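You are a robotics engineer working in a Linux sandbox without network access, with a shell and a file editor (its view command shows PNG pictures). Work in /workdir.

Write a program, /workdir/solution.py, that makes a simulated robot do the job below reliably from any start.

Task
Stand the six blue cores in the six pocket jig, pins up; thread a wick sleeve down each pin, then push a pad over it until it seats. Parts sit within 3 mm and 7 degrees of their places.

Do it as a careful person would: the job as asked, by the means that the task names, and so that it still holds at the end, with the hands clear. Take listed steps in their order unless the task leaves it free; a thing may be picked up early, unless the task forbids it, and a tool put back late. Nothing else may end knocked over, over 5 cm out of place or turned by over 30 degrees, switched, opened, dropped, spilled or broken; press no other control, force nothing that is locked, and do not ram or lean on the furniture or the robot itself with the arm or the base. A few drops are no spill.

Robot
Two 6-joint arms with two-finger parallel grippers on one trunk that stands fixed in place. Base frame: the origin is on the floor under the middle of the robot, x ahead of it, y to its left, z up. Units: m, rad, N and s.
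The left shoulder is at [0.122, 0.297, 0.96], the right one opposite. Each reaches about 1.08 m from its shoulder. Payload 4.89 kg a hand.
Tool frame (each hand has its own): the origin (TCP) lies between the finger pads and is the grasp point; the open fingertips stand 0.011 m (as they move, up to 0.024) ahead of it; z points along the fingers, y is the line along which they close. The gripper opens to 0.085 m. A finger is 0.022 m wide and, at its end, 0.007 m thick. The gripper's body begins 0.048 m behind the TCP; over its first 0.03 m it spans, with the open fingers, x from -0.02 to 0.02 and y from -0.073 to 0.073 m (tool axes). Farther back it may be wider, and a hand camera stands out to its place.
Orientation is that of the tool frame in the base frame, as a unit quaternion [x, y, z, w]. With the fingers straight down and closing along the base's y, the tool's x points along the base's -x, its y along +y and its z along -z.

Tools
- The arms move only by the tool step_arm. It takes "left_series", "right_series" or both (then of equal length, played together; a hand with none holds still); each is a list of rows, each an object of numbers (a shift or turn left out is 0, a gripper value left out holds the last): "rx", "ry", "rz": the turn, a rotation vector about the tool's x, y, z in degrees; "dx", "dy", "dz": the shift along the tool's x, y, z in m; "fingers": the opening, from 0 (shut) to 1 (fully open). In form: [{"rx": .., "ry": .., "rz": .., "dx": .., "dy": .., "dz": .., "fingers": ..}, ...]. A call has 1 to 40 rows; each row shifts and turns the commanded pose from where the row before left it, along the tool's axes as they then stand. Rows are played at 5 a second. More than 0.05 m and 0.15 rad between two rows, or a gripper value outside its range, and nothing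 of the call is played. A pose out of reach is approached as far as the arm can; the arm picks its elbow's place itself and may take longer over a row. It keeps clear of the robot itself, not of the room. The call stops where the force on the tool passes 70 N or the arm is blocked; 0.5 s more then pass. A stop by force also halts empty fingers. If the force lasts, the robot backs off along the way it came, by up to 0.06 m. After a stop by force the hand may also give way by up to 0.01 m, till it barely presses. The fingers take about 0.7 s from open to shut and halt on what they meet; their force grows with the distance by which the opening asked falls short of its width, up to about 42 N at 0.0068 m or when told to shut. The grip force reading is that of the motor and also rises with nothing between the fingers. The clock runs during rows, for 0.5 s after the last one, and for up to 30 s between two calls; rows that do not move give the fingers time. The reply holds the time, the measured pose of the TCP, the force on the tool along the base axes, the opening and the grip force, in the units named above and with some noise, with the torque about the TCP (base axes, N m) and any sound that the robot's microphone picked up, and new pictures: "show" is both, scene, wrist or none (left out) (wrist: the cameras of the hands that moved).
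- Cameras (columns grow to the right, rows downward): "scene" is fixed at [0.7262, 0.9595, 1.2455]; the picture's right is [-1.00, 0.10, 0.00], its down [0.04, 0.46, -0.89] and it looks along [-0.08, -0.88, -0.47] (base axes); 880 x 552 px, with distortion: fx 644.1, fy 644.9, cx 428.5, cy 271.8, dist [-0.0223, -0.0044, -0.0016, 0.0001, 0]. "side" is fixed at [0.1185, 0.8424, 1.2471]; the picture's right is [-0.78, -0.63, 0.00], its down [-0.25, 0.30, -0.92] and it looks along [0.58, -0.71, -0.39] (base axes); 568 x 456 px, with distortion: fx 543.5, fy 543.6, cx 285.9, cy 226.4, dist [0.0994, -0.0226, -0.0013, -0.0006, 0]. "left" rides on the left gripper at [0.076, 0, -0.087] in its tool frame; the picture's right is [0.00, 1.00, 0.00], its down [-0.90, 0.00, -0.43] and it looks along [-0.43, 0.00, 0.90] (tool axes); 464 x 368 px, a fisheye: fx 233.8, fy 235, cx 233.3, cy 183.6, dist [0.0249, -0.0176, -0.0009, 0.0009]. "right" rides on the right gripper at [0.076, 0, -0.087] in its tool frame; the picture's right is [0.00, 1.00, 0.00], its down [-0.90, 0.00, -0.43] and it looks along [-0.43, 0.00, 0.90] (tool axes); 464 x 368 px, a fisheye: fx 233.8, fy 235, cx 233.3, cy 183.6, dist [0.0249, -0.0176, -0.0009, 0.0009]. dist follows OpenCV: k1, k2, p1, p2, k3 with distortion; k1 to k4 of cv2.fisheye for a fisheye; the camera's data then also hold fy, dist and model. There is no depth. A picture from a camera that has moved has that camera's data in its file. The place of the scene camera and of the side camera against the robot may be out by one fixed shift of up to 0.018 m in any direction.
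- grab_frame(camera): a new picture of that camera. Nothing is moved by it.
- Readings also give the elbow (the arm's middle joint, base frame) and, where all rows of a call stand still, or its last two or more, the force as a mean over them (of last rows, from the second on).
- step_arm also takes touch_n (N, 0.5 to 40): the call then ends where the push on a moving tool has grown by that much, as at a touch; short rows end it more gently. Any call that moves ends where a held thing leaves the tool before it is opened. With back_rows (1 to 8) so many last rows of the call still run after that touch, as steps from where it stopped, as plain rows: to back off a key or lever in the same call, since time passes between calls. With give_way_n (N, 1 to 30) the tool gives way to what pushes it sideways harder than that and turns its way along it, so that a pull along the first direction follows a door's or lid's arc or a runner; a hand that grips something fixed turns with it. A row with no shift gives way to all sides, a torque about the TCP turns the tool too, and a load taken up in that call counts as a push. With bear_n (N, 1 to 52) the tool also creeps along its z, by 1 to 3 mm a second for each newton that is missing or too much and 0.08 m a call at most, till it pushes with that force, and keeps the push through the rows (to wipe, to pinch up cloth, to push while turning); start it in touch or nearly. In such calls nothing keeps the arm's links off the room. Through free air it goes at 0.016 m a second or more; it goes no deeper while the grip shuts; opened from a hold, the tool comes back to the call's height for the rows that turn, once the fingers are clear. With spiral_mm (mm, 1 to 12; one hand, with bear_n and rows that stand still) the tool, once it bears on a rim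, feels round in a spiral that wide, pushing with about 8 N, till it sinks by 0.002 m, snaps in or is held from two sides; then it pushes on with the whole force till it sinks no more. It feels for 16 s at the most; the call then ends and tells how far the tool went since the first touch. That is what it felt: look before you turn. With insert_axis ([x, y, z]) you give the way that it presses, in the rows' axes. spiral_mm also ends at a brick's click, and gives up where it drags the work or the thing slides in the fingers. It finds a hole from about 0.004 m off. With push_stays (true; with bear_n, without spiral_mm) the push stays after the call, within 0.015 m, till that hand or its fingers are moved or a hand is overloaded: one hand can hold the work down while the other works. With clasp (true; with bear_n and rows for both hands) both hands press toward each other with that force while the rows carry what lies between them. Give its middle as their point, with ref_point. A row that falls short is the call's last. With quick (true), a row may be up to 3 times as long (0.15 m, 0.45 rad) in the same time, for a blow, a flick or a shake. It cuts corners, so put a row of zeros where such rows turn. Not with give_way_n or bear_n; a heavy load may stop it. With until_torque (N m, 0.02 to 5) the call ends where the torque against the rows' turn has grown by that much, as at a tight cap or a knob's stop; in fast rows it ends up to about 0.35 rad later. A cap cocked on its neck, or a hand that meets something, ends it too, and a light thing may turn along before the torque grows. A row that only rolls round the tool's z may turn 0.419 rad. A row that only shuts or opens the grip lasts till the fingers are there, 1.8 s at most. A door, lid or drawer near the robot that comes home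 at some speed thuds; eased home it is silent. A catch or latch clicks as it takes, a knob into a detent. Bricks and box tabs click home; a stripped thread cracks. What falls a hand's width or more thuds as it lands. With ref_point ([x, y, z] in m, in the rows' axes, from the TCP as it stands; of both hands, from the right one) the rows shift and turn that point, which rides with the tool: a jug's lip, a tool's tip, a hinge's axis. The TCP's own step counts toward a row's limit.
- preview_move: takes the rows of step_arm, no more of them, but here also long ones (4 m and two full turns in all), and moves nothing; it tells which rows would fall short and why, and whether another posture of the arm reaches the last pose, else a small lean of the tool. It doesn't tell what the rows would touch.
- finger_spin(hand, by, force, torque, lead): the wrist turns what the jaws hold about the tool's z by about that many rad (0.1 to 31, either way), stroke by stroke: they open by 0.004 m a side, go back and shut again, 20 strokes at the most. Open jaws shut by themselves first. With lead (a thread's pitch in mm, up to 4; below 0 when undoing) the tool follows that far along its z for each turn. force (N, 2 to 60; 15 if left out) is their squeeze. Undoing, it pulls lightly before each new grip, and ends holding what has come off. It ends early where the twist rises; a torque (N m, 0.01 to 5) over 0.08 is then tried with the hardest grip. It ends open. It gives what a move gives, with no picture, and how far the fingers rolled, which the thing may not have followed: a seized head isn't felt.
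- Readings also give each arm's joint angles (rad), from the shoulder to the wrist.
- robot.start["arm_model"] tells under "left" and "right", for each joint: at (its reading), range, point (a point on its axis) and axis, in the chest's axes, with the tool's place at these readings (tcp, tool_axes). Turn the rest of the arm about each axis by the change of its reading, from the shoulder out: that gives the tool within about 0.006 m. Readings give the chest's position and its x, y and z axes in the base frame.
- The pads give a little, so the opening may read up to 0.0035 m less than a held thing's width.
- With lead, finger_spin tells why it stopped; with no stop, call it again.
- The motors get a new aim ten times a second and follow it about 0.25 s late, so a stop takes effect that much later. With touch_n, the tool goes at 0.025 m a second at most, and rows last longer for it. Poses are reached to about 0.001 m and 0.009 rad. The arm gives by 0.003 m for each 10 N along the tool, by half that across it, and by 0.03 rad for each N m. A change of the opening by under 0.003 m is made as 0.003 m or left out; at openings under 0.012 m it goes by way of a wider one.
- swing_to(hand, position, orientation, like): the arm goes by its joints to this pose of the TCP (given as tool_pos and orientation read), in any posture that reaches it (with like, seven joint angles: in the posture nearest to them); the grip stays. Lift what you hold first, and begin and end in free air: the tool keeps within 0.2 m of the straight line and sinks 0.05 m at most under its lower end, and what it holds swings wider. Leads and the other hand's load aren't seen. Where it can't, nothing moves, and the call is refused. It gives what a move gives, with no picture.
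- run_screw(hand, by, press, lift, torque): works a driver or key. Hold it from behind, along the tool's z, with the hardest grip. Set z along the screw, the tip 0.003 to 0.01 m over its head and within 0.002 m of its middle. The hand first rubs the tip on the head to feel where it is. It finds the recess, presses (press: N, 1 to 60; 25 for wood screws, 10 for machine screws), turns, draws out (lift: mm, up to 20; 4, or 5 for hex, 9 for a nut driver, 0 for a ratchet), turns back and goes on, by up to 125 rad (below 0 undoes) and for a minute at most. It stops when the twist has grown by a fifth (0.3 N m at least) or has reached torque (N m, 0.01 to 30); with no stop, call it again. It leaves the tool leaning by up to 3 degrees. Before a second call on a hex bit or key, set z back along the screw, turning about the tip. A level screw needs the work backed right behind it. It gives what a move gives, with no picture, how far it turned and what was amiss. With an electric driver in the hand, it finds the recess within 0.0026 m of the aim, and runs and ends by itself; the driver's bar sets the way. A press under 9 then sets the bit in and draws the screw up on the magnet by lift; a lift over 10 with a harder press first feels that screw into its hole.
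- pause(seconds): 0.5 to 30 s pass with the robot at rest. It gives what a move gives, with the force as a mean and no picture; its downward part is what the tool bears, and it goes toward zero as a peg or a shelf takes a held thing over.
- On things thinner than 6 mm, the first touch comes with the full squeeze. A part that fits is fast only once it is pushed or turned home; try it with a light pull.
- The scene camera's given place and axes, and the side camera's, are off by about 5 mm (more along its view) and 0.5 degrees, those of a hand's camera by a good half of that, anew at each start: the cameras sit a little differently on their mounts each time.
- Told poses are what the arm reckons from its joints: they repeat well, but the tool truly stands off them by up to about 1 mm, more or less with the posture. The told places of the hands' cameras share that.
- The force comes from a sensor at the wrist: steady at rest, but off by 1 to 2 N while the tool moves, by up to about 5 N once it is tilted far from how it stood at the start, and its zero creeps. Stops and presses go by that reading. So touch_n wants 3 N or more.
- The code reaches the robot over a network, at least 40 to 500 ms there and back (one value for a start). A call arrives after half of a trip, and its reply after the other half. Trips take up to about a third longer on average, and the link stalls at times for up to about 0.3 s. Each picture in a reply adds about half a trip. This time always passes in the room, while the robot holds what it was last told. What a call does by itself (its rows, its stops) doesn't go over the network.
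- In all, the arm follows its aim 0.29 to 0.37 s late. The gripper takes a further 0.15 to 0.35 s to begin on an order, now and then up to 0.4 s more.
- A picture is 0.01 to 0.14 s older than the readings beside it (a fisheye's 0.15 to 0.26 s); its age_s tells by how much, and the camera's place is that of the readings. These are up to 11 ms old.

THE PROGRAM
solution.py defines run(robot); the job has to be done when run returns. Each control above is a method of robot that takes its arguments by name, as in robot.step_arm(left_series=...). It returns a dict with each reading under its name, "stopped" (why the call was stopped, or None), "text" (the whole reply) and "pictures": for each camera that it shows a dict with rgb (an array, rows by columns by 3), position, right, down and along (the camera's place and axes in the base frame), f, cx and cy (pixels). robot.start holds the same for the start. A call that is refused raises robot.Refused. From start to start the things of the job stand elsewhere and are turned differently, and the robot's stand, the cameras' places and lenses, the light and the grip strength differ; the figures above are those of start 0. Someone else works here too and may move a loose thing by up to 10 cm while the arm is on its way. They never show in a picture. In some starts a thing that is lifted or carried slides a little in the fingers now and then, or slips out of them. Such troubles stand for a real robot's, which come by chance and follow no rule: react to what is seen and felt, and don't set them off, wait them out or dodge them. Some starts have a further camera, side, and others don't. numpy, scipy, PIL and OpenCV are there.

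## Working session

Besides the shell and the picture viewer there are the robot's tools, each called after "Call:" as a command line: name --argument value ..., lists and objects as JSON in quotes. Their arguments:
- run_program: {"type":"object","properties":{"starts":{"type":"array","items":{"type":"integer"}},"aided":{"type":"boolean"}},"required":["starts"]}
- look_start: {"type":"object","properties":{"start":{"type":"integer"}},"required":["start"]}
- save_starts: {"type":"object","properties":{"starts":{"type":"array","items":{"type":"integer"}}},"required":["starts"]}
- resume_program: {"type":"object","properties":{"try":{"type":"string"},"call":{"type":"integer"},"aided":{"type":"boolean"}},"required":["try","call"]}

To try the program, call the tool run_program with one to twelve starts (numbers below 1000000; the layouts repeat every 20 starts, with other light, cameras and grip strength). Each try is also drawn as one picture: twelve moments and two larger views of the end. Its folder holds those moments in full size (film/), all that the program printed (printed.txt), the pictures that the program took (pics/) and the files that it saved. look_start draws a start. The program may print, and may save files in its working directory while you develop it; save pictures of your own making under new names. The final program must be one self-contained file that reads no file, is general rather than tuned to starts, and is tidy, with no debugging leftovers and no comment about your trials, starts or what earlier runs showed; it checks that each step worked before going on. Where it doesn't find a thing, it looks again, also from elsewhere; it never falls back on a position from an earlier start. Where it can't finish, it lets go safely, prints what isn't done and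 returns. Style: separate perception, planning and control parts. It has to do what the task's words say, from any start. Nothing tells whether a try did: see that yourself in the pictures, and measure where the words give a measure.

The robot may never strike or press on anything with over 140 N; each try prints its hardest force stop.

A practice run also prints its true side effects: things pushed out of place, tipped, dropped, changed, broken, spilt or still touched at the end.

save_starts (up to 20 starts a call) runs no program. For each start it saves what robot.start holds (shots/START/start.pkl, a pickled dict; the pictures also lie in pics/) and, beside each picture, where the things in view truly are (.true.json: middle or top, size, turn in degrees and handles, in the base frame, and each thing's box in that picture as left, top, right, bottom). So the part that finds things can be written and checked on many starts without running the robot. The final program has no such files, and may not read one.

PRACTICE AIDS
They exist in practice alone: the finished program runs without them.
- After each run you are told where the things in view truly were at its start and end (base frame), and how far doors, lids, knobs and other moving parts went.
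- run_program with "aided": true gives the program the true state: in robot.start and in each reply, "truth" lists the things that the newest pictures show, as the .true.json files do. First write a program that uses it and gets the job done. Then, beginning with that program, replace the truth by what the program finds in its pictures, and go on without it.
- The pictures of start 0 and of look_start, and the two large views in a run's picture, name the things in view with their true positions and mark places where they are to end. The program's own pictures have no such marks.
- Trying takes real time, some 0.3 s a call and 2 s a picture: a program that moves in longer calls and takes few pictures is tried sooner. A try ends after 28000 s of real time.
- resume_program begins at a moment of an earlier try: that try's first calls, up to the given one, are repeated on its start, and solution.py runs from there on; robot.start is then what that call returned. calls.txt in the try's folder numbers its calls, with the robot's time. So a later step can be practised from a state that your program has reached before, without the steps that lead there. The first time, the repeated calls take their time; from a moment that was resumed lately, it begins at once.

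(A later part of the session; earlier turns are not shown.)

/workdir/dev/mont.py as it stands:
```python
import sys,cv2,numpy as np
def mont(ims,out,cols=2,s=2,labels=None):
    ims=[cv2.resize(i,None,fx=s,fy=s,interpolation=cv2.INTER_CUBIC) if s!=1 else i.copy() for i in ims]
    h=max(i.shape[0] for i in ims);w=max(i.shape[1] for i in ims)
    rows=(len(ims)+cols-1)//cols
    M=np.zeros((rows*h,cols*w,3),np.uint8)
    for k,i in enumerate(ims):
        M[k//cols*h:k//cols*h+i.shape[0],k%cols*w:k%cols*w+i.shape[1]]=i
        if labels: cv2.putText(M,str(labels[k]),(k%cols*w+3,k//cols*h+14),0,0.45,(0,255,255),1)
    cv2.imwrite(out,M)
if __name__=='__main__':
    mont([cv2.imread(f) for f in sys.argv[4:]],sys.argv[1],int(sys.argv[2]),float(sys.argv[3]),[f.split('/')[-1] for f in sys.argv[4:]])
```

View /tmp/v1.png

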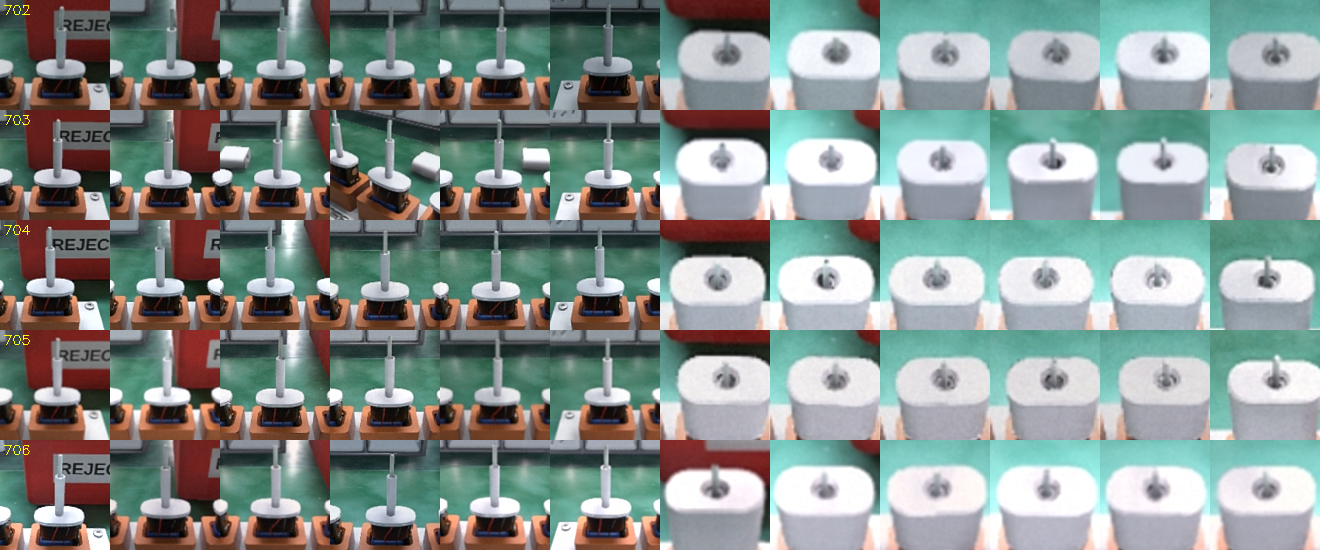

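View /tmp/v2.png

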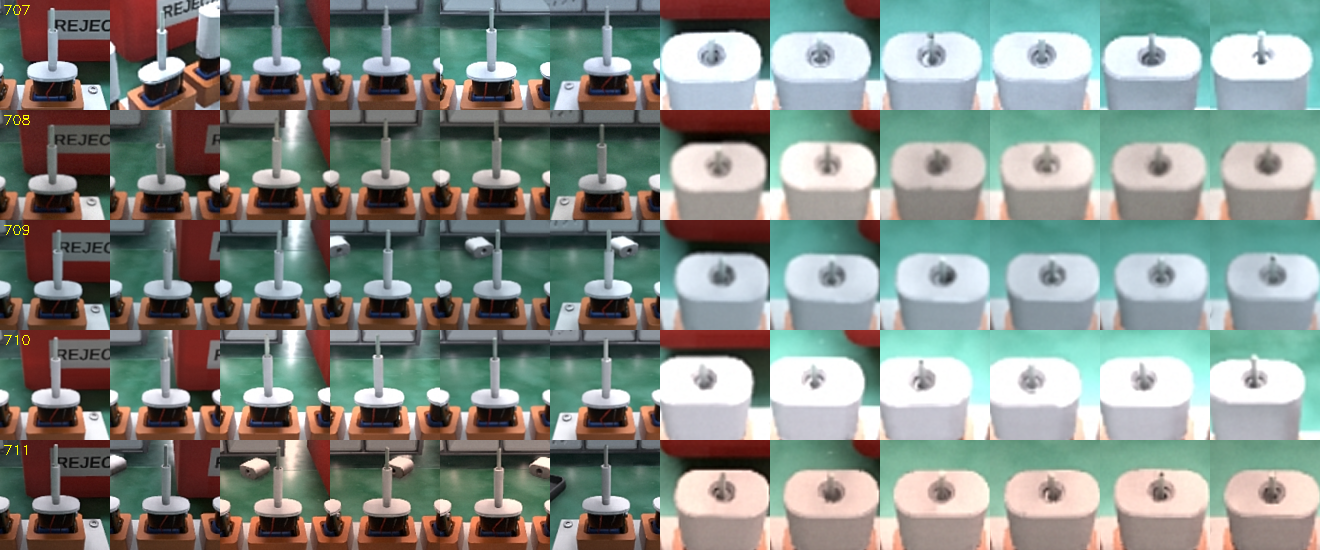

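Call:
run_program --starts '[712,713,714,715,716,717,718,719,720,721]'

```text
start 712: the program ran to its end; ended at 1300 s after 382 calls; force stops 0; side effects: none; picture: runs/040_start712/film.png
truly, at the start (base frame, m): blue core middle [0.627, 0.436, 0.773], turned 100.0 degrees; long wick sleeve middle [0.61, 0.235, 0.776], turned -83.0 degrees; blue core middle [0.633, 0.38, 0.773], turned 96.0 degrees; blue core middle [0.638, 0.324, 0.773], turned 89.0 degrees; blue core middle [0.721, 0.445, 0.773], turned -86.0 degrees; blue core middle [0.727, 0.389, 0.773], turned -91.0 degrees; blue core middle [0.732, 0.334, 0.773], turned -82.0 degrees; bored pad middle [0.659, -0.182, 0.769], turned 3.0 degrees; bored pad middle [0.577, 0.008, 0.769], turned -123.0 degrees; bored pad middle [0.623, -0.063, 0.769], turned 70.0 degrees; bored pad middle [0.812, 0.118, 0.769], turned -121.0 degrees; bored pad middle [0.683, -0.32, 0.769], turned -97.0 degrees; bored pad middle [0.662, -0.238, 0.769], turned 72.0 degrees; sample stand middle [0.745, -0.154, 0.806], turned -90.0 degrees; shallow core tray middle [0.68, 0.385, 0.767], turned -84.0 degrees; belt start key middle [0.84, -0.222, 0.825], slid to -0.0 (shut 0.0, open 0.005)
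truly, at the end (base frame, m): blue core middle [0.74, 0.23, 0.806], turned -90.0 degrees; long wick sleeve middle [0.74, 0.134, 0.823], turned -80.0 degrees; blue core middle [0.74, 0.134, 0.806], turned -90.0 degrees; long wick sleeve middle [0.741, 0.086, 0.823], turned -76.0 degrees; blue core middle [0.74, 0.038, 0.806], turned -90.0 degrees; long wick sleeve middle [0.74, 0.038, 0.823], turned -97.0 degrees; blue core middle [0.74, 0.182, 0.806], turned -90.0 degrees; long wick sleeve middle [0.74, -0.01, 0.823], turned -78.0 degrees; blue core middle [0.74, 0.086, 0.806], turned -90.0 degrees; long wick sleeve middle [0.74, 0.23, 0.823], turned -83.0 degrees; blue core middle [0.74, -0.01, 0.806], turned -89.0 degrees; long wick sleeve middle [0.74, 0.182, 0.823], turned -77.0 degrees; bored pad middle [0.74, 0.086, 0.822], turned -90.0 degrees; bored pad middle [0.74, 0.182, 0.822], turned -92.0 degrees; bored pad middle [0.74, 0.134, 0.822], turned -90.0 degrees; bored pad middle [0.74, 0.23, 0.822], turned -90.0 degrees
truly, parts that move: belt start key slides from 0 (shut) to 5 (open) mm: -0 at the start, -0 to -0 on the way, -0 at the end; top left parts cabinet drawer slides from 0 (shut) to 125 (open) mm: 0 at the start, 0 to 0 on the way, 0 at the end; middle right parts cabinet drawer slides from 0 (shut) to 125 (open) mm: 0 at the start, 0 to 0 on the way, 0 at the end; bottom right parts cabinet drawer slides from 0 (shut) to 125 (open) mm: 0 at the start, 0 to 0 on the way, 0 at the end; middle second parts cabinet drawer slides from 0 (shut) to 125 (open) mm: 0 at the start, 0 to 0 on the way, 0 at the end; bottom second parts cabinet drawer slides from 0 (shut) to 125 (open) mm: 0 at the start, 0 to 0 on the way, 0 at the end; bottom left parts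 cabinet drawer slides from 0 (shut) to 125 (open) mm: 0 at the start, 0 to 0 on the way, 0 at the end; middle left parts cabinet drawer slides from 0 (shut) to 125 (open) mm: 0 at the start, 0 to 0 on the way, 0 at the end
All six cores stand in the jig, each with its sleeve and pad.

start 713: the program ran to its end; ended at 1533 s after 411 calls; force stops 0; side effects: none; picture: runs/040_start713/film.png
truly, at the start (base frame, m): blue core middle [0.739, 0.418, 0.773], turned 83.0 degrees; long wick sleeve middle [0.77, 0.159, 0.776], turned -99.0 degrees; blue core middle [0.727, 0.364, 0.773], turned 79.0 degrees; long wick sleeve middle [0.764, 0.125, 0.776], turned -99.0 degrees; blue core middle [0.716, 0.309, 0.773], turned 72.0 degrees; long wick sleeve middle [0.759, 0.092, 0.776], turned -99.0 degrees; blue core middle [0.831, 0.4, 0.773], turned -103.0 degrees; long wick sleeve middle [0.754, 0.058, 0.776], turned -99.0 degrees; blue core middle [0.82, 0.345, 0.773], turned -108.0 degrees; long wick sleeve middle [0.749, 0.024, 0.776], turned -99.0 degrees; blue core middle [0.809, 0.29, 0.773], turned -99.0 degrees; long wick sleeve middle [0.744, -0.009, 0.776], turned -99.0 degrees; bored pad middle [0.927, 0.091, 0.769], turned 178.0 degrees; bored pad middle [0.746, -0.096, 0.769], turned 40.0 degrees; bored pad middle [0.751, -0.165, 0.769], turned -124.0 degrees; bored pad middle [0.687, -0.099, 0.769], turned -96.0 degrees
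truly, at the end (base frame, m): blue core middle [0.84, 0.18, 0.806], turned -90.0 degrees; long wick sleeve middle [0.84, 0.084, 0.823], turned -108.0 degrees; blue core middle [0.84, 0.084, 0.806], turned -90.0 degrees; long wick sleeve middle [0.84, 0.036, 0.823], turned -101.0 degrees; blue core middle [0.84, -0.012, 0.806], turned -90.0 degrees; long wick sleeve middle [0.84, -0.012, 0.823], turned -88.0 degrees; blue core middle [0.84, 0.131, 0.806], turned -90.0 degrees; long wick sleeve middle [0.84, 0.18, 0.823], turned -105.0 degrees; blue core middle [0.84, 0.036, 0.806], turned -89.0 degrees; long wick sleeve middle [0.84, 0.131, 0.823], turned -100.0 degrees; blue core middle [0.84, -0.06, 0.806], turned -90.0 degrees; long wick sleeve middle [0.84, -0.06, 0.823], turned -111.0 degrees; bored pad middle [0.84, -0.06, 0.822], turned 89.0 degrees; bored pad middle [0.84, 0.18, 0.822], turned -90.0 degrees; bored pad middle [0.84, 0.084, 0.822], turned 88.0 degrees; bored pad middle [0.84, 0.131, 0.822], turned -92.0 degrees
All six cores stand in the jig, each with its sleeve and pad.

start 714: the program ran to its end; ended at 1434 s after 418 calls; force stops 0; side effects: none; picture: runs/040_start714/film.png
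truly, at the start (base frame, m): blue core middle [0.639, 0.535, 0.773], turned 97.0 degrees; blue core middle [0.641, 0.479, 0.773], turned 93.0 degrees; long wick sleeve middle [0.626, 0.29, 0.776], turned -113.0 degrees; blue core middle [0.644, 0.423, 0.773], turned 87.0 degrees; long wick sleeve middle [0.613, 0.259, 0.776], turned -113.0 degrees; blue core middle [0.733, 0.54, 0.773], turned -88.0 degrees; blue core middle [0.736, 0.484, 0.773], turned -93.0 degrees; blue core middle [0.739, 0.428, 0.773], turned -85.0 degrees; bored pad middle [0.758, -0.271, 0.769], turned 164.0 degrees; bored pad middle [0.683, -0.137, 0.769], turned -178.0 degrees; bored pad middle [0.579, -0.157, 0.769], turned -99.0 degrees; bored pad middle [0.63, 0.099, 0.769], turned 123.0 degrees; bored pad middle [0.64, 0.007, 0.769], turned -82.0 degrees; bored pad middle [0.697, 0.096, 0.771], turned 174.0 degrees; wick holder middle [0.606, 0.243, 0.766], turned -113.0 degrees; shallow core tray middle [0.689, 0.481, 0.767], turned -87.0 degrees
truly, at the end (base frame, m): blue core middle [0.74, 0.279, 0.806], turned -90.0 degrees; blue core middle [0.74, 0.184, 0.806], turned -90.0 degrees; long wick sleeve middle [0.74, 0.184, 0.823], turned -113.0 degrees; blue core middle [0.74, 0.088, 0.806], turned -90.0 degrees; long wick sleeve middle [0.741, 0.136, 0.823], turned -90.0 degrees; blue core middle [0.74, 0.232, 0.806], turned -90.0 degrees; blue core middle [0.74, 0.136, 0.806], turned -90.0 degrees; blue core middle [0.74, 0.04, 0.806], turned -90.0 degrees; bored pad middle [0.74, 0.088, 0.822], turned 90.0 degrees; bored pad middle [0.74, 0.232, 0.822], turned -89.0 degrees; bored pad middle [0.74, 0.184, 0.822], turned -90.0 degrees; bored pad middle [0.74, 0.136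, 0.822], turned -89.0 degrees; bored pad middle [0.74, 0.279, 0.822], turned 90.0 degrees; bored pad middle [0.74, 0.04, 0.822], turned 92.0 degrees; shallow core tray middle [0.689, 0.481, 0.767], turned -87.0 degrees
truly, parts that move: middle left parts cabinet drawer slides from 0 (shut) to 125 (open) mm: 0 at the start, 0 to 0 on the way, 0 at the end; middle third parts cabinet drawer slides from 0 (shut) to 125 (open) mm: 0 at the start, 0 to 0 on the way, 0 at the end; top third parts cabinet drawer slides from 0 (shut) to 125 (open) mm: 0 at the start, 0 to 0 on the way, 0 at the end
Setback: a core is not where it was seen.
All six cores stand in the jig, each with its sleeve and pad.

start 715: the program ran to its end; ended at 1425 s after 398 calls; force stops 0; side effects: none; picture: runs/040_start715/film.png
truly, at the start (base frame, m): blue core middle [0.656, 0.481, 0.773], turned 102.0 degrees; long wick sleeve middle [0.685, 0.249, 0.776], turned -78.0 degrees; blue core middle [0.663, 0.426, 0.773], turned 98.0 degrees; long wick sleeve middle [0.691, 0.216, 0.776], turned -78.0 degrees; blue core middle [0.671, 0.37, 0.773], turned 91.0 degrees; long wick sleeve middle [0.698, 0.183, 0.776], turned -78.0 degrees; blue core middle [0.75, 0.493, 0.773], turned -84.0 degrees; long wick sleeve middle [0.705, 0.149, 0.776], turned -78.0 degrees; blue core middle [0.757, 0.438, 0.773], turned -89.0 degrees; long wick sleeve middle [0.712, 0.116, 0.776], turned -78.0 degrees; blue core middle [0.764, 0.382, 0.773], turned -80.0 degrees; long wick sleeve middle [0.718, 0.083, 0.776], turned -78.0 degrees; bored pad middle [0.678, -0.033, 0.769], turned 74.0 degrees; bored pad middle [0.664, -0.15, 0.769], turned 118.0 degrees; bored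 pad middle [0.635, -0.243, 0.769], turned 121.0 degrees; bored pad middle [0.615, 0.254, 0.769], turned -163.0 degrees
truly, at the end (base frame, m): blue core middle [0.79, 0.136, 0.806], turned -89.0 degrees; blue core middle [0.79, 0.28, 0.806], turned -90.0 degrees; blue core middle [0.79, 0.088, 0.806], turned -90.0 degrees; blue core middle [0.79, 0.184, 0.806], turned -90.0 degrees; blue core middle [0.79, 0.232, 0.806], turned -90.0 degrees; blue core middle [0.79, 0.04, 0.806], turned -89.0 degrees; bored pad middle [0.79, 0.28, 0.822], turned -93.0 degrees; bored pad middle [0.79, 0.232, 0.822], turned -91.0 degrees; bored pad middle [0.79, 0.088, 0.822], turned 88.0 degrees; bored pad middle [0.79, 0.04, 0.822], turned -90.0 degrees; bored pad middle [0.79, 0.184, 0.822], turned 90.0 degrees; bored pad middle [0.79, 0.136, 0.822], turned 90.0 degrees; shallow core tray middle [0.71, 0.432, 0.767], turned -82.0 degrees
Setback: a core is not where it was seen.
All six cores stand in the jig, each with its sleeve and pad.

start 716: the program ran to its end; ended at 1485 s after 393 calls; force stops 0; side effects: none; picture: runs/040_start716/film.png
truly, at the start (base frame, m): blue core middle [0.798, 0.486, 0.773], turned 107.0 degrees; long wick sleeve middle [0.737, 0.18, 0.776], turned -92.0 degrees; blue core middle [0.811, 0.431, 0.773], turned 103.0 degrees; long wick sleeve middle [0.736, 0.146, 0.776], turned -92.0 degrees; blue core middle [0.823, 0.377, 0.773], turned 97.0 degrees; long wick sleeve middle [0.734, 0.112, 0.776], turned -92.0 degrees; blue core middle [0.89, 0.507, 0.773], turned -78.0 degrees; long wick sleeve middle [0.733, 0.078, 0.776], turned -92.0 degrees; blue core middle [0.903, 0.452, 0.773], turned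 -83.0 degrees; long wick sleeve middle [0.732, 0.044, 0.776], turned -92.0 degrees; blue core middle [0.916, 0.398, 0.773], turned -75.0 degrees; long wick sleeve middle [0.73, 0.01, 0.776], turned -92.0 degrees; bored pad middle [0.781, -0.121, 0.769], turned -106.0 degrees; bored pad middle [0.663, -0.136, 0.769], turned 89.0 degrees; bored pad middle [0.743, -0.05, 0.769], turned 154.0 degrees; bored pad middle [0.66, 0.035, 0.769], turned 104.0 degrees
truly, at the end (base frame, m): blue core middle [0.84, 0.232, 0.806], turned -90.0 degrees; blue core middle [0.84, 0.135, 0.806], turned -90.0 degrees; blue core middle [0.84, 0.039, 0.806], turned -90.0 degrees; blue core middle [0.84, 0.28, 0.806], turned -89.0 degrees; blue core middle [0.84, 0.184, 0.806], turned -90.0 degrees; blue core middle [0.84, 0.088, 0.806], turned -90.0 degrees; bored pad middle [0.84, 0.184, 0.822], turned 89.0 degrees; bored pad middle [0.84, 0.088, 0.822], turned -91.0 degrees; bored pad middle [0.84, 0.232, 0.822], turned -94.0 degrees; bored pad middle [0.84, 0.135, 0.822], turned 90.0 degrees; bored pad middle [0.84, 0.28, 0.822], turned -92.0 degrees; bored pad middle [0.84, 0.039, 0.822], turned 87.0 degrees
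All six cores stand in the jig, each with its sleeve and pad.

start 717: the program ran to its end; ended at 1349 s after 377 calls; force stops 0; side effects: none; picture: runs/040_start717/film.png
truly, at the start (base frame, m): blue core middle [0.682, 0.411, 0.773], turned 87.0 degrees; blue core middle [0.675, 0.356, 0.773], turned 83.0 degrees; blue core middle [0.667, 0.3, 0.773], turned 76.0 degrees; blue core middle [0.776, 0.399, 0.773], turned -99.0 degrees; long wick sleeve middle [0.558, 0.084, 0.776], turned -97.0 degrees; blue core middle [0.768, 0.343, 0.773], turned -104.0 degrees; long wick sleeve middle [0.553, 0.05, 0.776], turned -97.0 degrees; blue core middle [0.761, 0.288, 0.773], turned -95.0 degrees; long wick sleeve middle [0.549, 0.017, 0.776], turned -97.0 degrees; bored pad middle [0.542, -0.083, 0.769], turned -82.0 degrees; bored pad middle [0.635, -0.295, 0.769], turned 97.0 degrees; bored pad middle [0.568, -0.279, 0.769], turned 13.0 degrees; bored pad middle [0.755, 0.018, 0.769], turned 102.0 degrees; bored pad middle [0.482, -0.037, 0.769], turned -77.0 degrees; bored pad middle [0.638, -0.238, 0.769], turned 80.0 degrees; wick holder middle [0.56, 0.101, 0.766], turned -97.0 degrees
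truly, at the end (base frame, m): blue core middle [0.69, 0.18, 0.806], turned -90.0 degrees; long wick sleeve middle [0.69, 0.084, 0.823], turned -104.0 degrees; blue core middle [0.69, 0.084, 0.806], turned -90.0 degrees; long wick sleeve middle [0.69, 0.036, 0.823], turned -91.0 degrees; blue core middle [0.69, -0.012, 0.806], turned -90.0 degrees; long wick sleeve middle [0.69, -0.012, 0.823], turned -99.0 degrees; blue core middle [0.69, 0.132, 0.806], turned -90.0 degrees; long wick sleeve middle [0.69, -0.06, 0.823], turned -100.0 degrees; blue core middle [0.69, 0.036, 0.806], turned -90.0 degrees; long wick sleeve middle [0.69, 0.18, 0.823], turned -93.0 degrees; blue core middle [0.69, -0.06, 0.806], turned -90.0 degrees; long wick sleeve middle [0.69, 0.132, 0.823], turned -100.0 degrees; bored pad middle [0.69, 0.18, 0.822], turned 89.0 degrees; bored pad middle [0.69, -0.012, 0.822], turned -91.0 degrees; bored pad middle [0.69, -0.06, 0.822], turned 89.0 degrees; bored pad middle [0.69, 0.084, 0.822], turned 90.0 degrees
truly, parts that move: middle second parts cabinet drawer slides from 0 (shut) to 125 (open) mm: 0 at the start, 0 to 0 on the way, 0 at the end; bottom second parts cabinet drawer slides from 0 (shut) to 125 (open) mm: 0 at the start, 0 to 0 on the way, 0 at the end; belt start key slides from 0 (shut) to 5 (open) mm: -0 at the start, -0 to -0 on the way, -0 at the end; middle left parts cabinet drawer slides from 0 (shut) to 125 (open) mm: 0 at the start, 0 to 0 on the way, 0 at the end; bottom left parts cabinet drawer slides from 0 (shut) to 125 (open) mm: 0 at the start, 0 to 0 on the way, 0 at the end; middle right parts cabinet drawer slides from 0 (shut) to 125 (open) mm: 0 at the start, 0 to 0 on the way, 0 at the end; middle third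 parts cabinet drawer slides from 0 (shut) to 125 (open) mm: 0 at the start, 0 to 0 on the way, 0 at the end
All six cores stand in the jig, each with its sleeve and pad.

start 718: the program ran to its end; ended at 1517 s after 438 calls; force stops 0; side effects: none; picture: runs/040_start718/film.png
truly, at the start (base frame, m): blue core middle [0.752, 0.429, 0.773], turned 118.0 degrees; long wick sleeve middle [0.729, 0.135, 0.776], turned -89.0 degrees; blue core middle [0.775, 0.377, 0.773], turned 114.0 degrees; long wick sleeve middle [0.73, 0.101, 0.776], turned -89.0 degrees; blue core middle [0.797, 0.326, 0.773], turned 107.0 degrees; long wick sleeve middle [0.73, 0.067, 0.776], turned -89.0 degrees; blue core middle [0.839, 0.467, 0.773], turned -68.0 degrees; long wick sleeve middle [0.731, 0.033, 0.776], turned -89.0 degrees; blue core middle [0.861, 0.415, 0.773], turned -73.0 degrees; long wick sleeve middle [0.732, -0.001, 0.776], turned -89.0 degrees; blue core middle [0.884, 0.364, 0.773], turned -64.0 degrees; long wick sleeve middle [0.733, -0.035, 0.776], turned -89.0 degrees; bored pad middle [0.798, -0.01, 0.773], turned 138.0 degrees; bored pad middle [0.771, -0.116, 0.769], turned -145.0 degrees; bored pad middle [0.728, -0.278, 0.769], turned -4.0 degrees; bored pad middle [0.664, 0.165, 0.769], turned 120.0 degrees
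truly, at the end (base frame, m): blue core middle [0.84, 0.182, 0.806], turned -90.0 degrees; blue core middle [0.84, 0.085, 0.806], turned -90.0 degrees; blue core middle [0.84, -0.01, 0.806], turned -91.0 degrees; blue core middle [0.84, 0.23, 0.806], turned -90.0 degrees; blue core middle [0.84, 0.134, 0.806], turned -90.0 degrees; blue core middle [0.84, 0.037, 0.806], turned -90.0 degrees; bored pad middle [0.84, 0.134, 0.822], turned 93.0 degrees; bored pad middle [0.84, 0.182, 0.822], turned 90.0 degrees; bored pad middle [0.84, 0.037, 0.822], turned -90.0 degrees; bored pad middle [0.84, -0.01, 0.822], turned 92.0 degrees; bored pad middle [0.84, 0.23, 0.822], turned -90.0 degrees; bored pad middle [0.84, 0.085, 0.822], turned 87.0 degrees
Setback: a core has slipped out of the left hand.
Setback: a sleeve has slipped out of the right hand.
Setback: the pad is missing from pocket 5.
All six cores stand in the jig, each with its sleeve and pad.

start 719: the program ran to its end; ended at 1438 s after 414 calls; force stops 0; side effects: none; picture: runs/040_start719/film.png
truly, at the start (base frame, m): blue core middle [0.7, 0.405, 0.773], turned 95.0 degrees; long wick sleeve middle [0.698, 0.131, 0.776], turned -88.0 degrees; blue core middle [0.701, 0.349, 0.773], turned 91.0 degrees; long wick sleeve middle [0.699, 0.097, 0.776], turned -88.0 degrees; blue core middle [0.702, 0.293, 0.773], turned 85.0 degrees; long wick sleeve middle [0.7, 0.063, 0.776], turned -88.0 degrees; blue core middle [0.795, 0.406, 0.773], turned -90.0 degrees; long wick sleeve middle [0.702, 0.029, 0.776], turned -88.0 degrees; blue core middle [0.796, 0.35, 0.773], turned -95.0 degrees; long wick sleeve middle [0.703, -0.005, 0.776], turned -88.0 degrees; blue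 core middle [0.797, 0.295, 0.773], turned -87.0 degrees; long wick sleeve middle [0.704, -0.039, 0.776], turned -88.0 degrees; bored pad middle [0.618, -0.076, 0.769], turned -92.0 degrees; bored pad middle [0.689, -0.234, 0.769], turned 160.0 degrees; bored pad middle [0.723, -0.144, 0.769], turned 9.0 degrees; bored pad middle [0.892, 0.106, 0.769], turned -86.0 degrees
truly, at the end (base frame, m): blue core middle [0.79, 0.179, 0.806], turned -90.0 degrees; long wick sleeve middle [0.79, 0.035, 0.823], turned -87.0 degrees; blue core middle [0.79, 0.084, 0.806], turned -90.0 degrees; long wick sleeve middle [0.79, -0.012, 0.823], turned -86.0 degrees; blue core middle [0.79, -0.012, 0.806], turned -90.0 degrees; long wick sleeve middle [0.79, -0.061, 0.823], turned -108.0 degrees; blue core middle [0.79, 0.132, 0.806], turned -90.0 degrees; blue core middle [0.79, 0.036, 0.806], turned -91.0 degrees; long wick sleeve middle [0.79, 0.084, 0.823], turned -90.0 degrees; blue core middle [0.79, -0.06, 0.806], turned -90.0 degrees; bored pad middle [0.79, 0.179, 0.822], turned 89.0 degrees; bored pad middle [0.79, 0.084, 0.822], turned 90.0 degrees; bored pad middle [0.79, 0.132, 0.822], turned 90.0 degrees; bored pad middle [0.79, -0.06, 0.822], turned -88.0 degrees; bored pad middle [0.79, 0.036, 0.822], turned 90.0 degrees; bored pad middle [0.79, -0.012, 0.822], turned -89.0 degrees
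All six cores stand in the jig, each with its sleeve and pad.

start 720: the program ran to its end; ended at 1314 s after 403 calls; force stops 0; side effects: none; picture: runs/040_start720/film.png
truly, at the start (base frame, m): blue core middle [0.725, 0.467, 0.773], turned 110.0 degrees; blue core middle [0.741, 0.413, 0.773], turned 106.0 degrees; blue core middle [0.756, 0.359, 0.773], turned 100.0 degrees; blue core middle [0.816, 0.493, 0.773], turned -75.0 degrees; blue core middle [0.832, 0.439, 0.773], turned -80.0 degrees; blue core middle [0.847, 0.385, 0.773], turned -72.0 degrees; bored pad middle [0.751, 0.014, 0.769], turned -89.0 degrees; bored pad middle [0.681, -0.107, 0.769], turned -91.0 degrees; bored pad middle [0.76, -0.051, 0.769], turned 137.0 degrees; bored pad middle [0.801, -0.196, 0.769], turned 148.0 degrees; bored pad middle [0.701, -0.039, 0.769], turned 87.0 degrees; bored pad middle [0.826, -0.036, 0.769], turned 32.0 degrees; wick holder middle [0.719, 0.169, 0.766], turned -83.0 degrees; sample stand middle [0.845, -0.104, 0.806], turned -90.0 degrees; shallow core tray middle [0.786, 0.426, 0.767], turned -74.0 degrees
truly, at the end (base frame, m): blue core middle [0.84, 0.232, 0.806], turned -90.0 degrees; blue core middle [0.84, 0.136, 0.806], turned -90.0 degrees; blue core middle [0.84, 0.04, 0.806], turned -90.0 degrees; blue core middle [0.84, 0.28, 0.806], turned -90.0 degrees; blue core middle [0.84, 0.184, 0.806], turned -90.0 degrees; blue core middle [0.84, 0.088, 0.806], turned -90.0 degrees; bored pad middle [0.84, 0.232, 0.822], turned 89.0 degrees; bored pad middle [0.84, 0.04, 0.822], turned 89.0 degrees; bored pad middle [0.84, 0.184, 0.822], turned -89.0 degrees; bored pad middle [0.84, 0.28, 0.822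], turned 90.0 degrees; bored pad middle [0.84, 0.136, 0.822], turned -90.0 degrees; bored pad middle [0.84, 0.088, 0.822], turned 91.0 degrees
truly, parts that move: belt stop key slides from 0 (shut) to 5 (open) mm: -0 at the start, -0 to -0 on the way, -0 at the end; belt start key slides from 0 (shut) to 5 (open) mm: -0 at the start, -0 to -0 on the way, -0 at the end; counter zero key slides from 0 (shut) to 5 (open) mm: -0 at the start, -0 to -0 on the way, -0 at the end; middle third parts cabinet drawer slides from 0 (shut) to 125 (open) mm: 0 at the start, 0 to 0 on the way, 0 at the end; top third parts cabinet drawer slides from 0 (shut) to 125 (open) mm: 0 at the start, 0 to 0 on the way, 0 at the end; bottom third parts cabinet drawer slides from 0 (shut) to 125 (open) mm: 0 at the start, 0 to 0 on the way, 0 at the end; top right parts cabinet drawer slides from 0 (shut) to 125 (open) mm: 0 at the start, 0 to 0 on the way, 0 at the end; middle right parts cabinet drawer slides from 0 (shut) to 125 (open) mm: 0 at the start, 0 to 0 on the way, 0 at the end
All six cores stand in the jig, each with its sleeve and pad.

start 721: the program ran to its end; ended at 1548 s after 429 calls; force stops 0; side effects: none; picture: runs/040_start721/film.png
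truly, at the start (base frame, m): blue core middle [0.764, 0.386, 0.773], turned 111.0 degrees; long wick sleeve middle [0.684, 0.128, 0.776], turned -90.0 degrees; blue core middle [0.78, 0.333, 0.773], turned 107.0 degrees; long wick sleeve middle [0.684, 0.094, 0.776], turned -90.0 degrees; blue core middle [0.796, 0.279, 0.773], turned 100.0 degrees; long wick sleeve middle [0.684, 0.06, 0.776], turned -90.0 degrees; blue core middle [0.855, 0.413, 0.773], turned -75.0 degrees; long wick sleeve middle [0.685, 0.026, 0.776], turned -90.0 degrees; blue core middle [0.871, 0.36, 0.773], turned -80.0 degrees; long wick sleeve middle [0.685, -0.008, 0.776], turned -90.0 degrees; blue core middle [0.887, 0.306, 0.773], turned -71.0 degrees; bored pad middle [0.714, -0.144, 0.769], turned 16.0 degrees; bored pad middle [0.778, -0.292, 0.769], turned 38.0 degrees; bored pad middle [0.705, -0.396, 0.769], turned 12.0 degrees; bored pad middle [0.807, -0.134, 0.769], turned 33.0 degrees; bored pad middle [0.627, -0.228, 0.769], turned -150.0 degrees
truly, at the end (base frame, m): blue core middle [0.79, 0.132, 0.806], turned -90.0 degrees; long wick sleeve middle [0.79, 0.036, 0.823], turned -89.0 degrees; blue core middle [0.79, 0.036, 0.806], turned -90.0 degrees; long wick sleeve middle [0.79, -0.012, 0.823], turned -100.0 degrees; blue core middle [0.79, -0.06, 0.806], turned -90.0 degrees; long wick sleeve middle [0.79, -0.06, 0.823], turned -67.0 degrees; blue core middle [0.79, 0.18, 0.806], turned -91.0 degrees; long wick sleeve middle [0.79, 0.18, 0.823], turned -89.0 degrees; blue core middle [0.79, 0.084, 0.806], turned -90.0 degrees; long wick sleeve middle [0.79, 0.084, 0.823], turned -75.0 degrees; blue core middle [0.79, -0.012, 0.806], turned -90.0 degrees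; long wick sleeve middle [0.79, 0.132, 0.823], turned -88.0 degrees; bored pad middle [0.79, 0.132, 0.822], turned -89.0 degrees; bored pad middle [0.79, -0.012, 0.822], turned -90.0 degrees; bored pad middle [0.79, -0.06, 0.822], turned 90.0 degrees; bored pad middle [0.79, 0.084, 0.822], turned 89.0 degrees
Setback: a pad is not where it was seen.
Setback: the pad is missing from pocket 2.
All six cores stand in the jig, each with its sleeve and pad.
```

```bash
cd /workdir; python3 dev/t_verify.py /tmp/v1.png 040_start712:0.74:-0.01 040_start713:0.84:-0.06 040_start714:0.74:0.04 040_start715:0.79:0.04 040_start716:0.84:0.039; python3 dev/t_verify.py /tmp/v2.png 040_start717:0.69:-0.06 040_start718:0.84:-0.01 040_start719:0.79:-0.06 040_start720:0.84:0.04 040_start721:0.79:-0.06; md5sum solution.py old/solution_C.py runs/040_start712/solution.py; grep -n -i "trace\|truth\|open(\|pickle\|TODO\|start [0-9]\|trial" solution.py | head; sed -n 1,45p solution.py; grep -c "stopped" runs/0{39,40}_start*/calls.txt | head -30; grep -h -o "stopped in row[^[]*" runs/0{39,40}_start*/calls.txt | sed 's/[0-9.]\+/N/g' | cut -c1-110 | sort | uniq -c
```

```text
ca99c21bd956a6826e3a1a6b1106344f  solution.py
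ca99c21bd956a6826e3a1a6b1106344f  old/solution_C.py
ca99c21bd956a6826e3a1a6b1106344f  runs/040_start712/solution.py
689:def resting_trials(kind, views, spot, floor, attitudes):
695:    trials = []
700:            trials.append(best_shift(kind.looks, views, pose, shifts, 1.4))
701:    trials = (Part(kind, pose) for pose, _ in sorted(trials, key=second, reverse=True))
702:    return list(itertools.islice((trial for trial in trials if kind is not SLEEVE or looks_white(trial, views)), 4))
717:    def fitted(trials, freedom):
718:        fits = (refine(kind.looks, views, trial.pose, freedom(trial, 4 * MM, 0.14)) for trial in trials)
725:    trials = resting_trials(kind, views, spot, floor, FLAT_ATTITUDES[kind])
726:    if not trials:
728:    flat, support = max(fitted(trials, level_motions), key=second)
"""Stand six cores in the pocket jig, thread a sleeve on each pin, seat a pad over it.

The file has four parts: perception (cameras and what is measured with them), planning
(kinematics, clearances, grasps and paths), control (guarded motion) and the job itself.
Lengths are in metres, poses are 4 x 4 matrices in the robot's base frame.
"""
import copy
import itertools
from contextlib import suppress
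from dataclasses import dataclass, field, replace

import cv2
import numpy as np
from scipy.optimize import least_squares
from scipy.spatial import cKDTree
from scipy.spatial.transform import Rotation

MM = 0.001
X, Y, Z = np.eye(3)
HANDS = ("left", "right")


def unit(v):
    return v / np.linalg.norm(v, axis=-1, keepdims=True)


def turn(vector):
    """Rotation matrix of a rotation vector."""
    return cv2.Rodrigues(np.asarray(vector, float))[0]


def turn_vector(rotation):
    return Rotation.from_matrix(rotation).as_rotvec()


def make_pose(position, rotation=np.eye(3)):
    pose = np.eye(4)
    pose[:3, :3], pose[:3, 3] = rotation, position
    return pose


def inverse(pose):
    return make_pose(-pose[:3, :3].T @ pose[:3, 3], pose[:3, :3].T)


runs/039_start702/calls.txt:0
runs/039_start703/calls.txt:0
runs/039_start704/calls.txt:0
runs/039_start705/calls.txt:0
runs/039_start706/calls.txt:0
runs/039_start707/calls.txt:0
runs/039_start708/calls.txt:0
runs/039_start709/calls.txt:0
runs/039_start710/calls.txt:0
runs/039_start711/calls.txt:0
runs/040_start712/calls.txt:0
runs/040_start713/calls.txt:0
runs/040_start714/calls.txt:0
runs/040_start715/calls.txt:0
runs/040_start716/calls.txt:0
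runs/040_start717/calls.txt:0
runs/040_start718/calls.txt:0
runs/040_start719/calls.txt:0
runs/040_start720/calls.txt:0
runs/040_start721/calls.txt:0
```

View /tmp/v1.png

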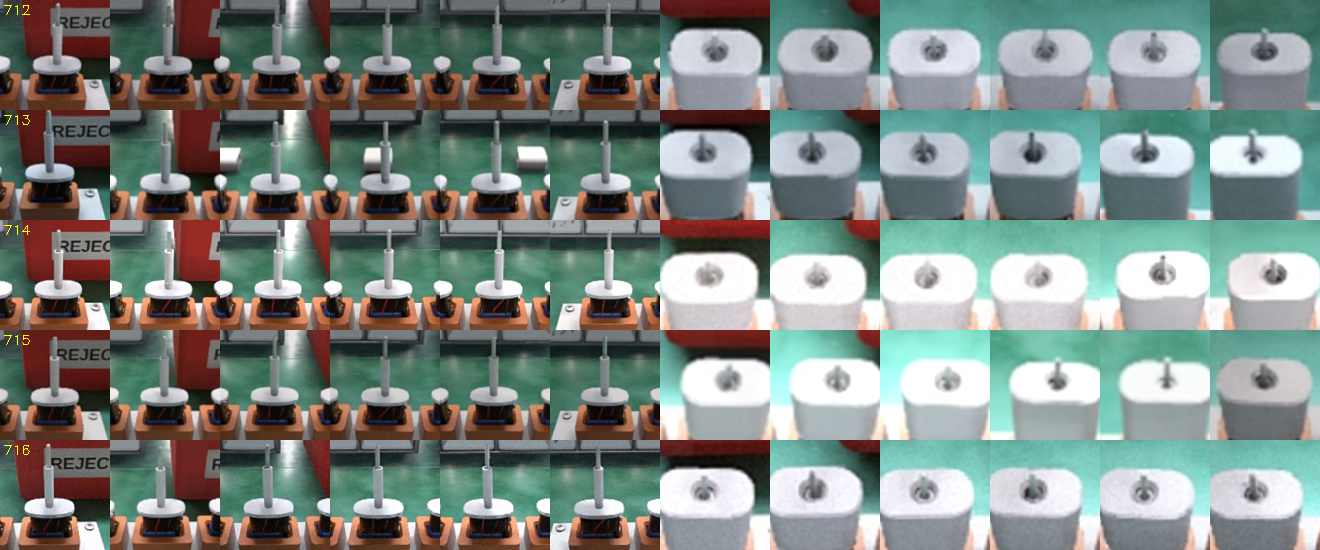

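View /tmp/v2.png

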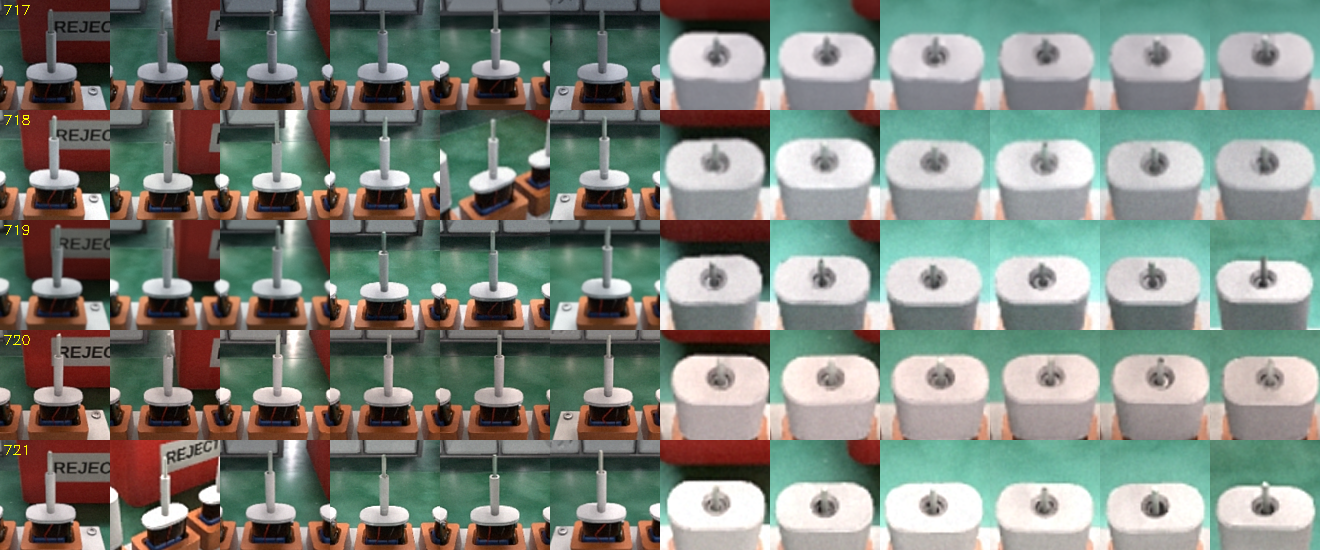

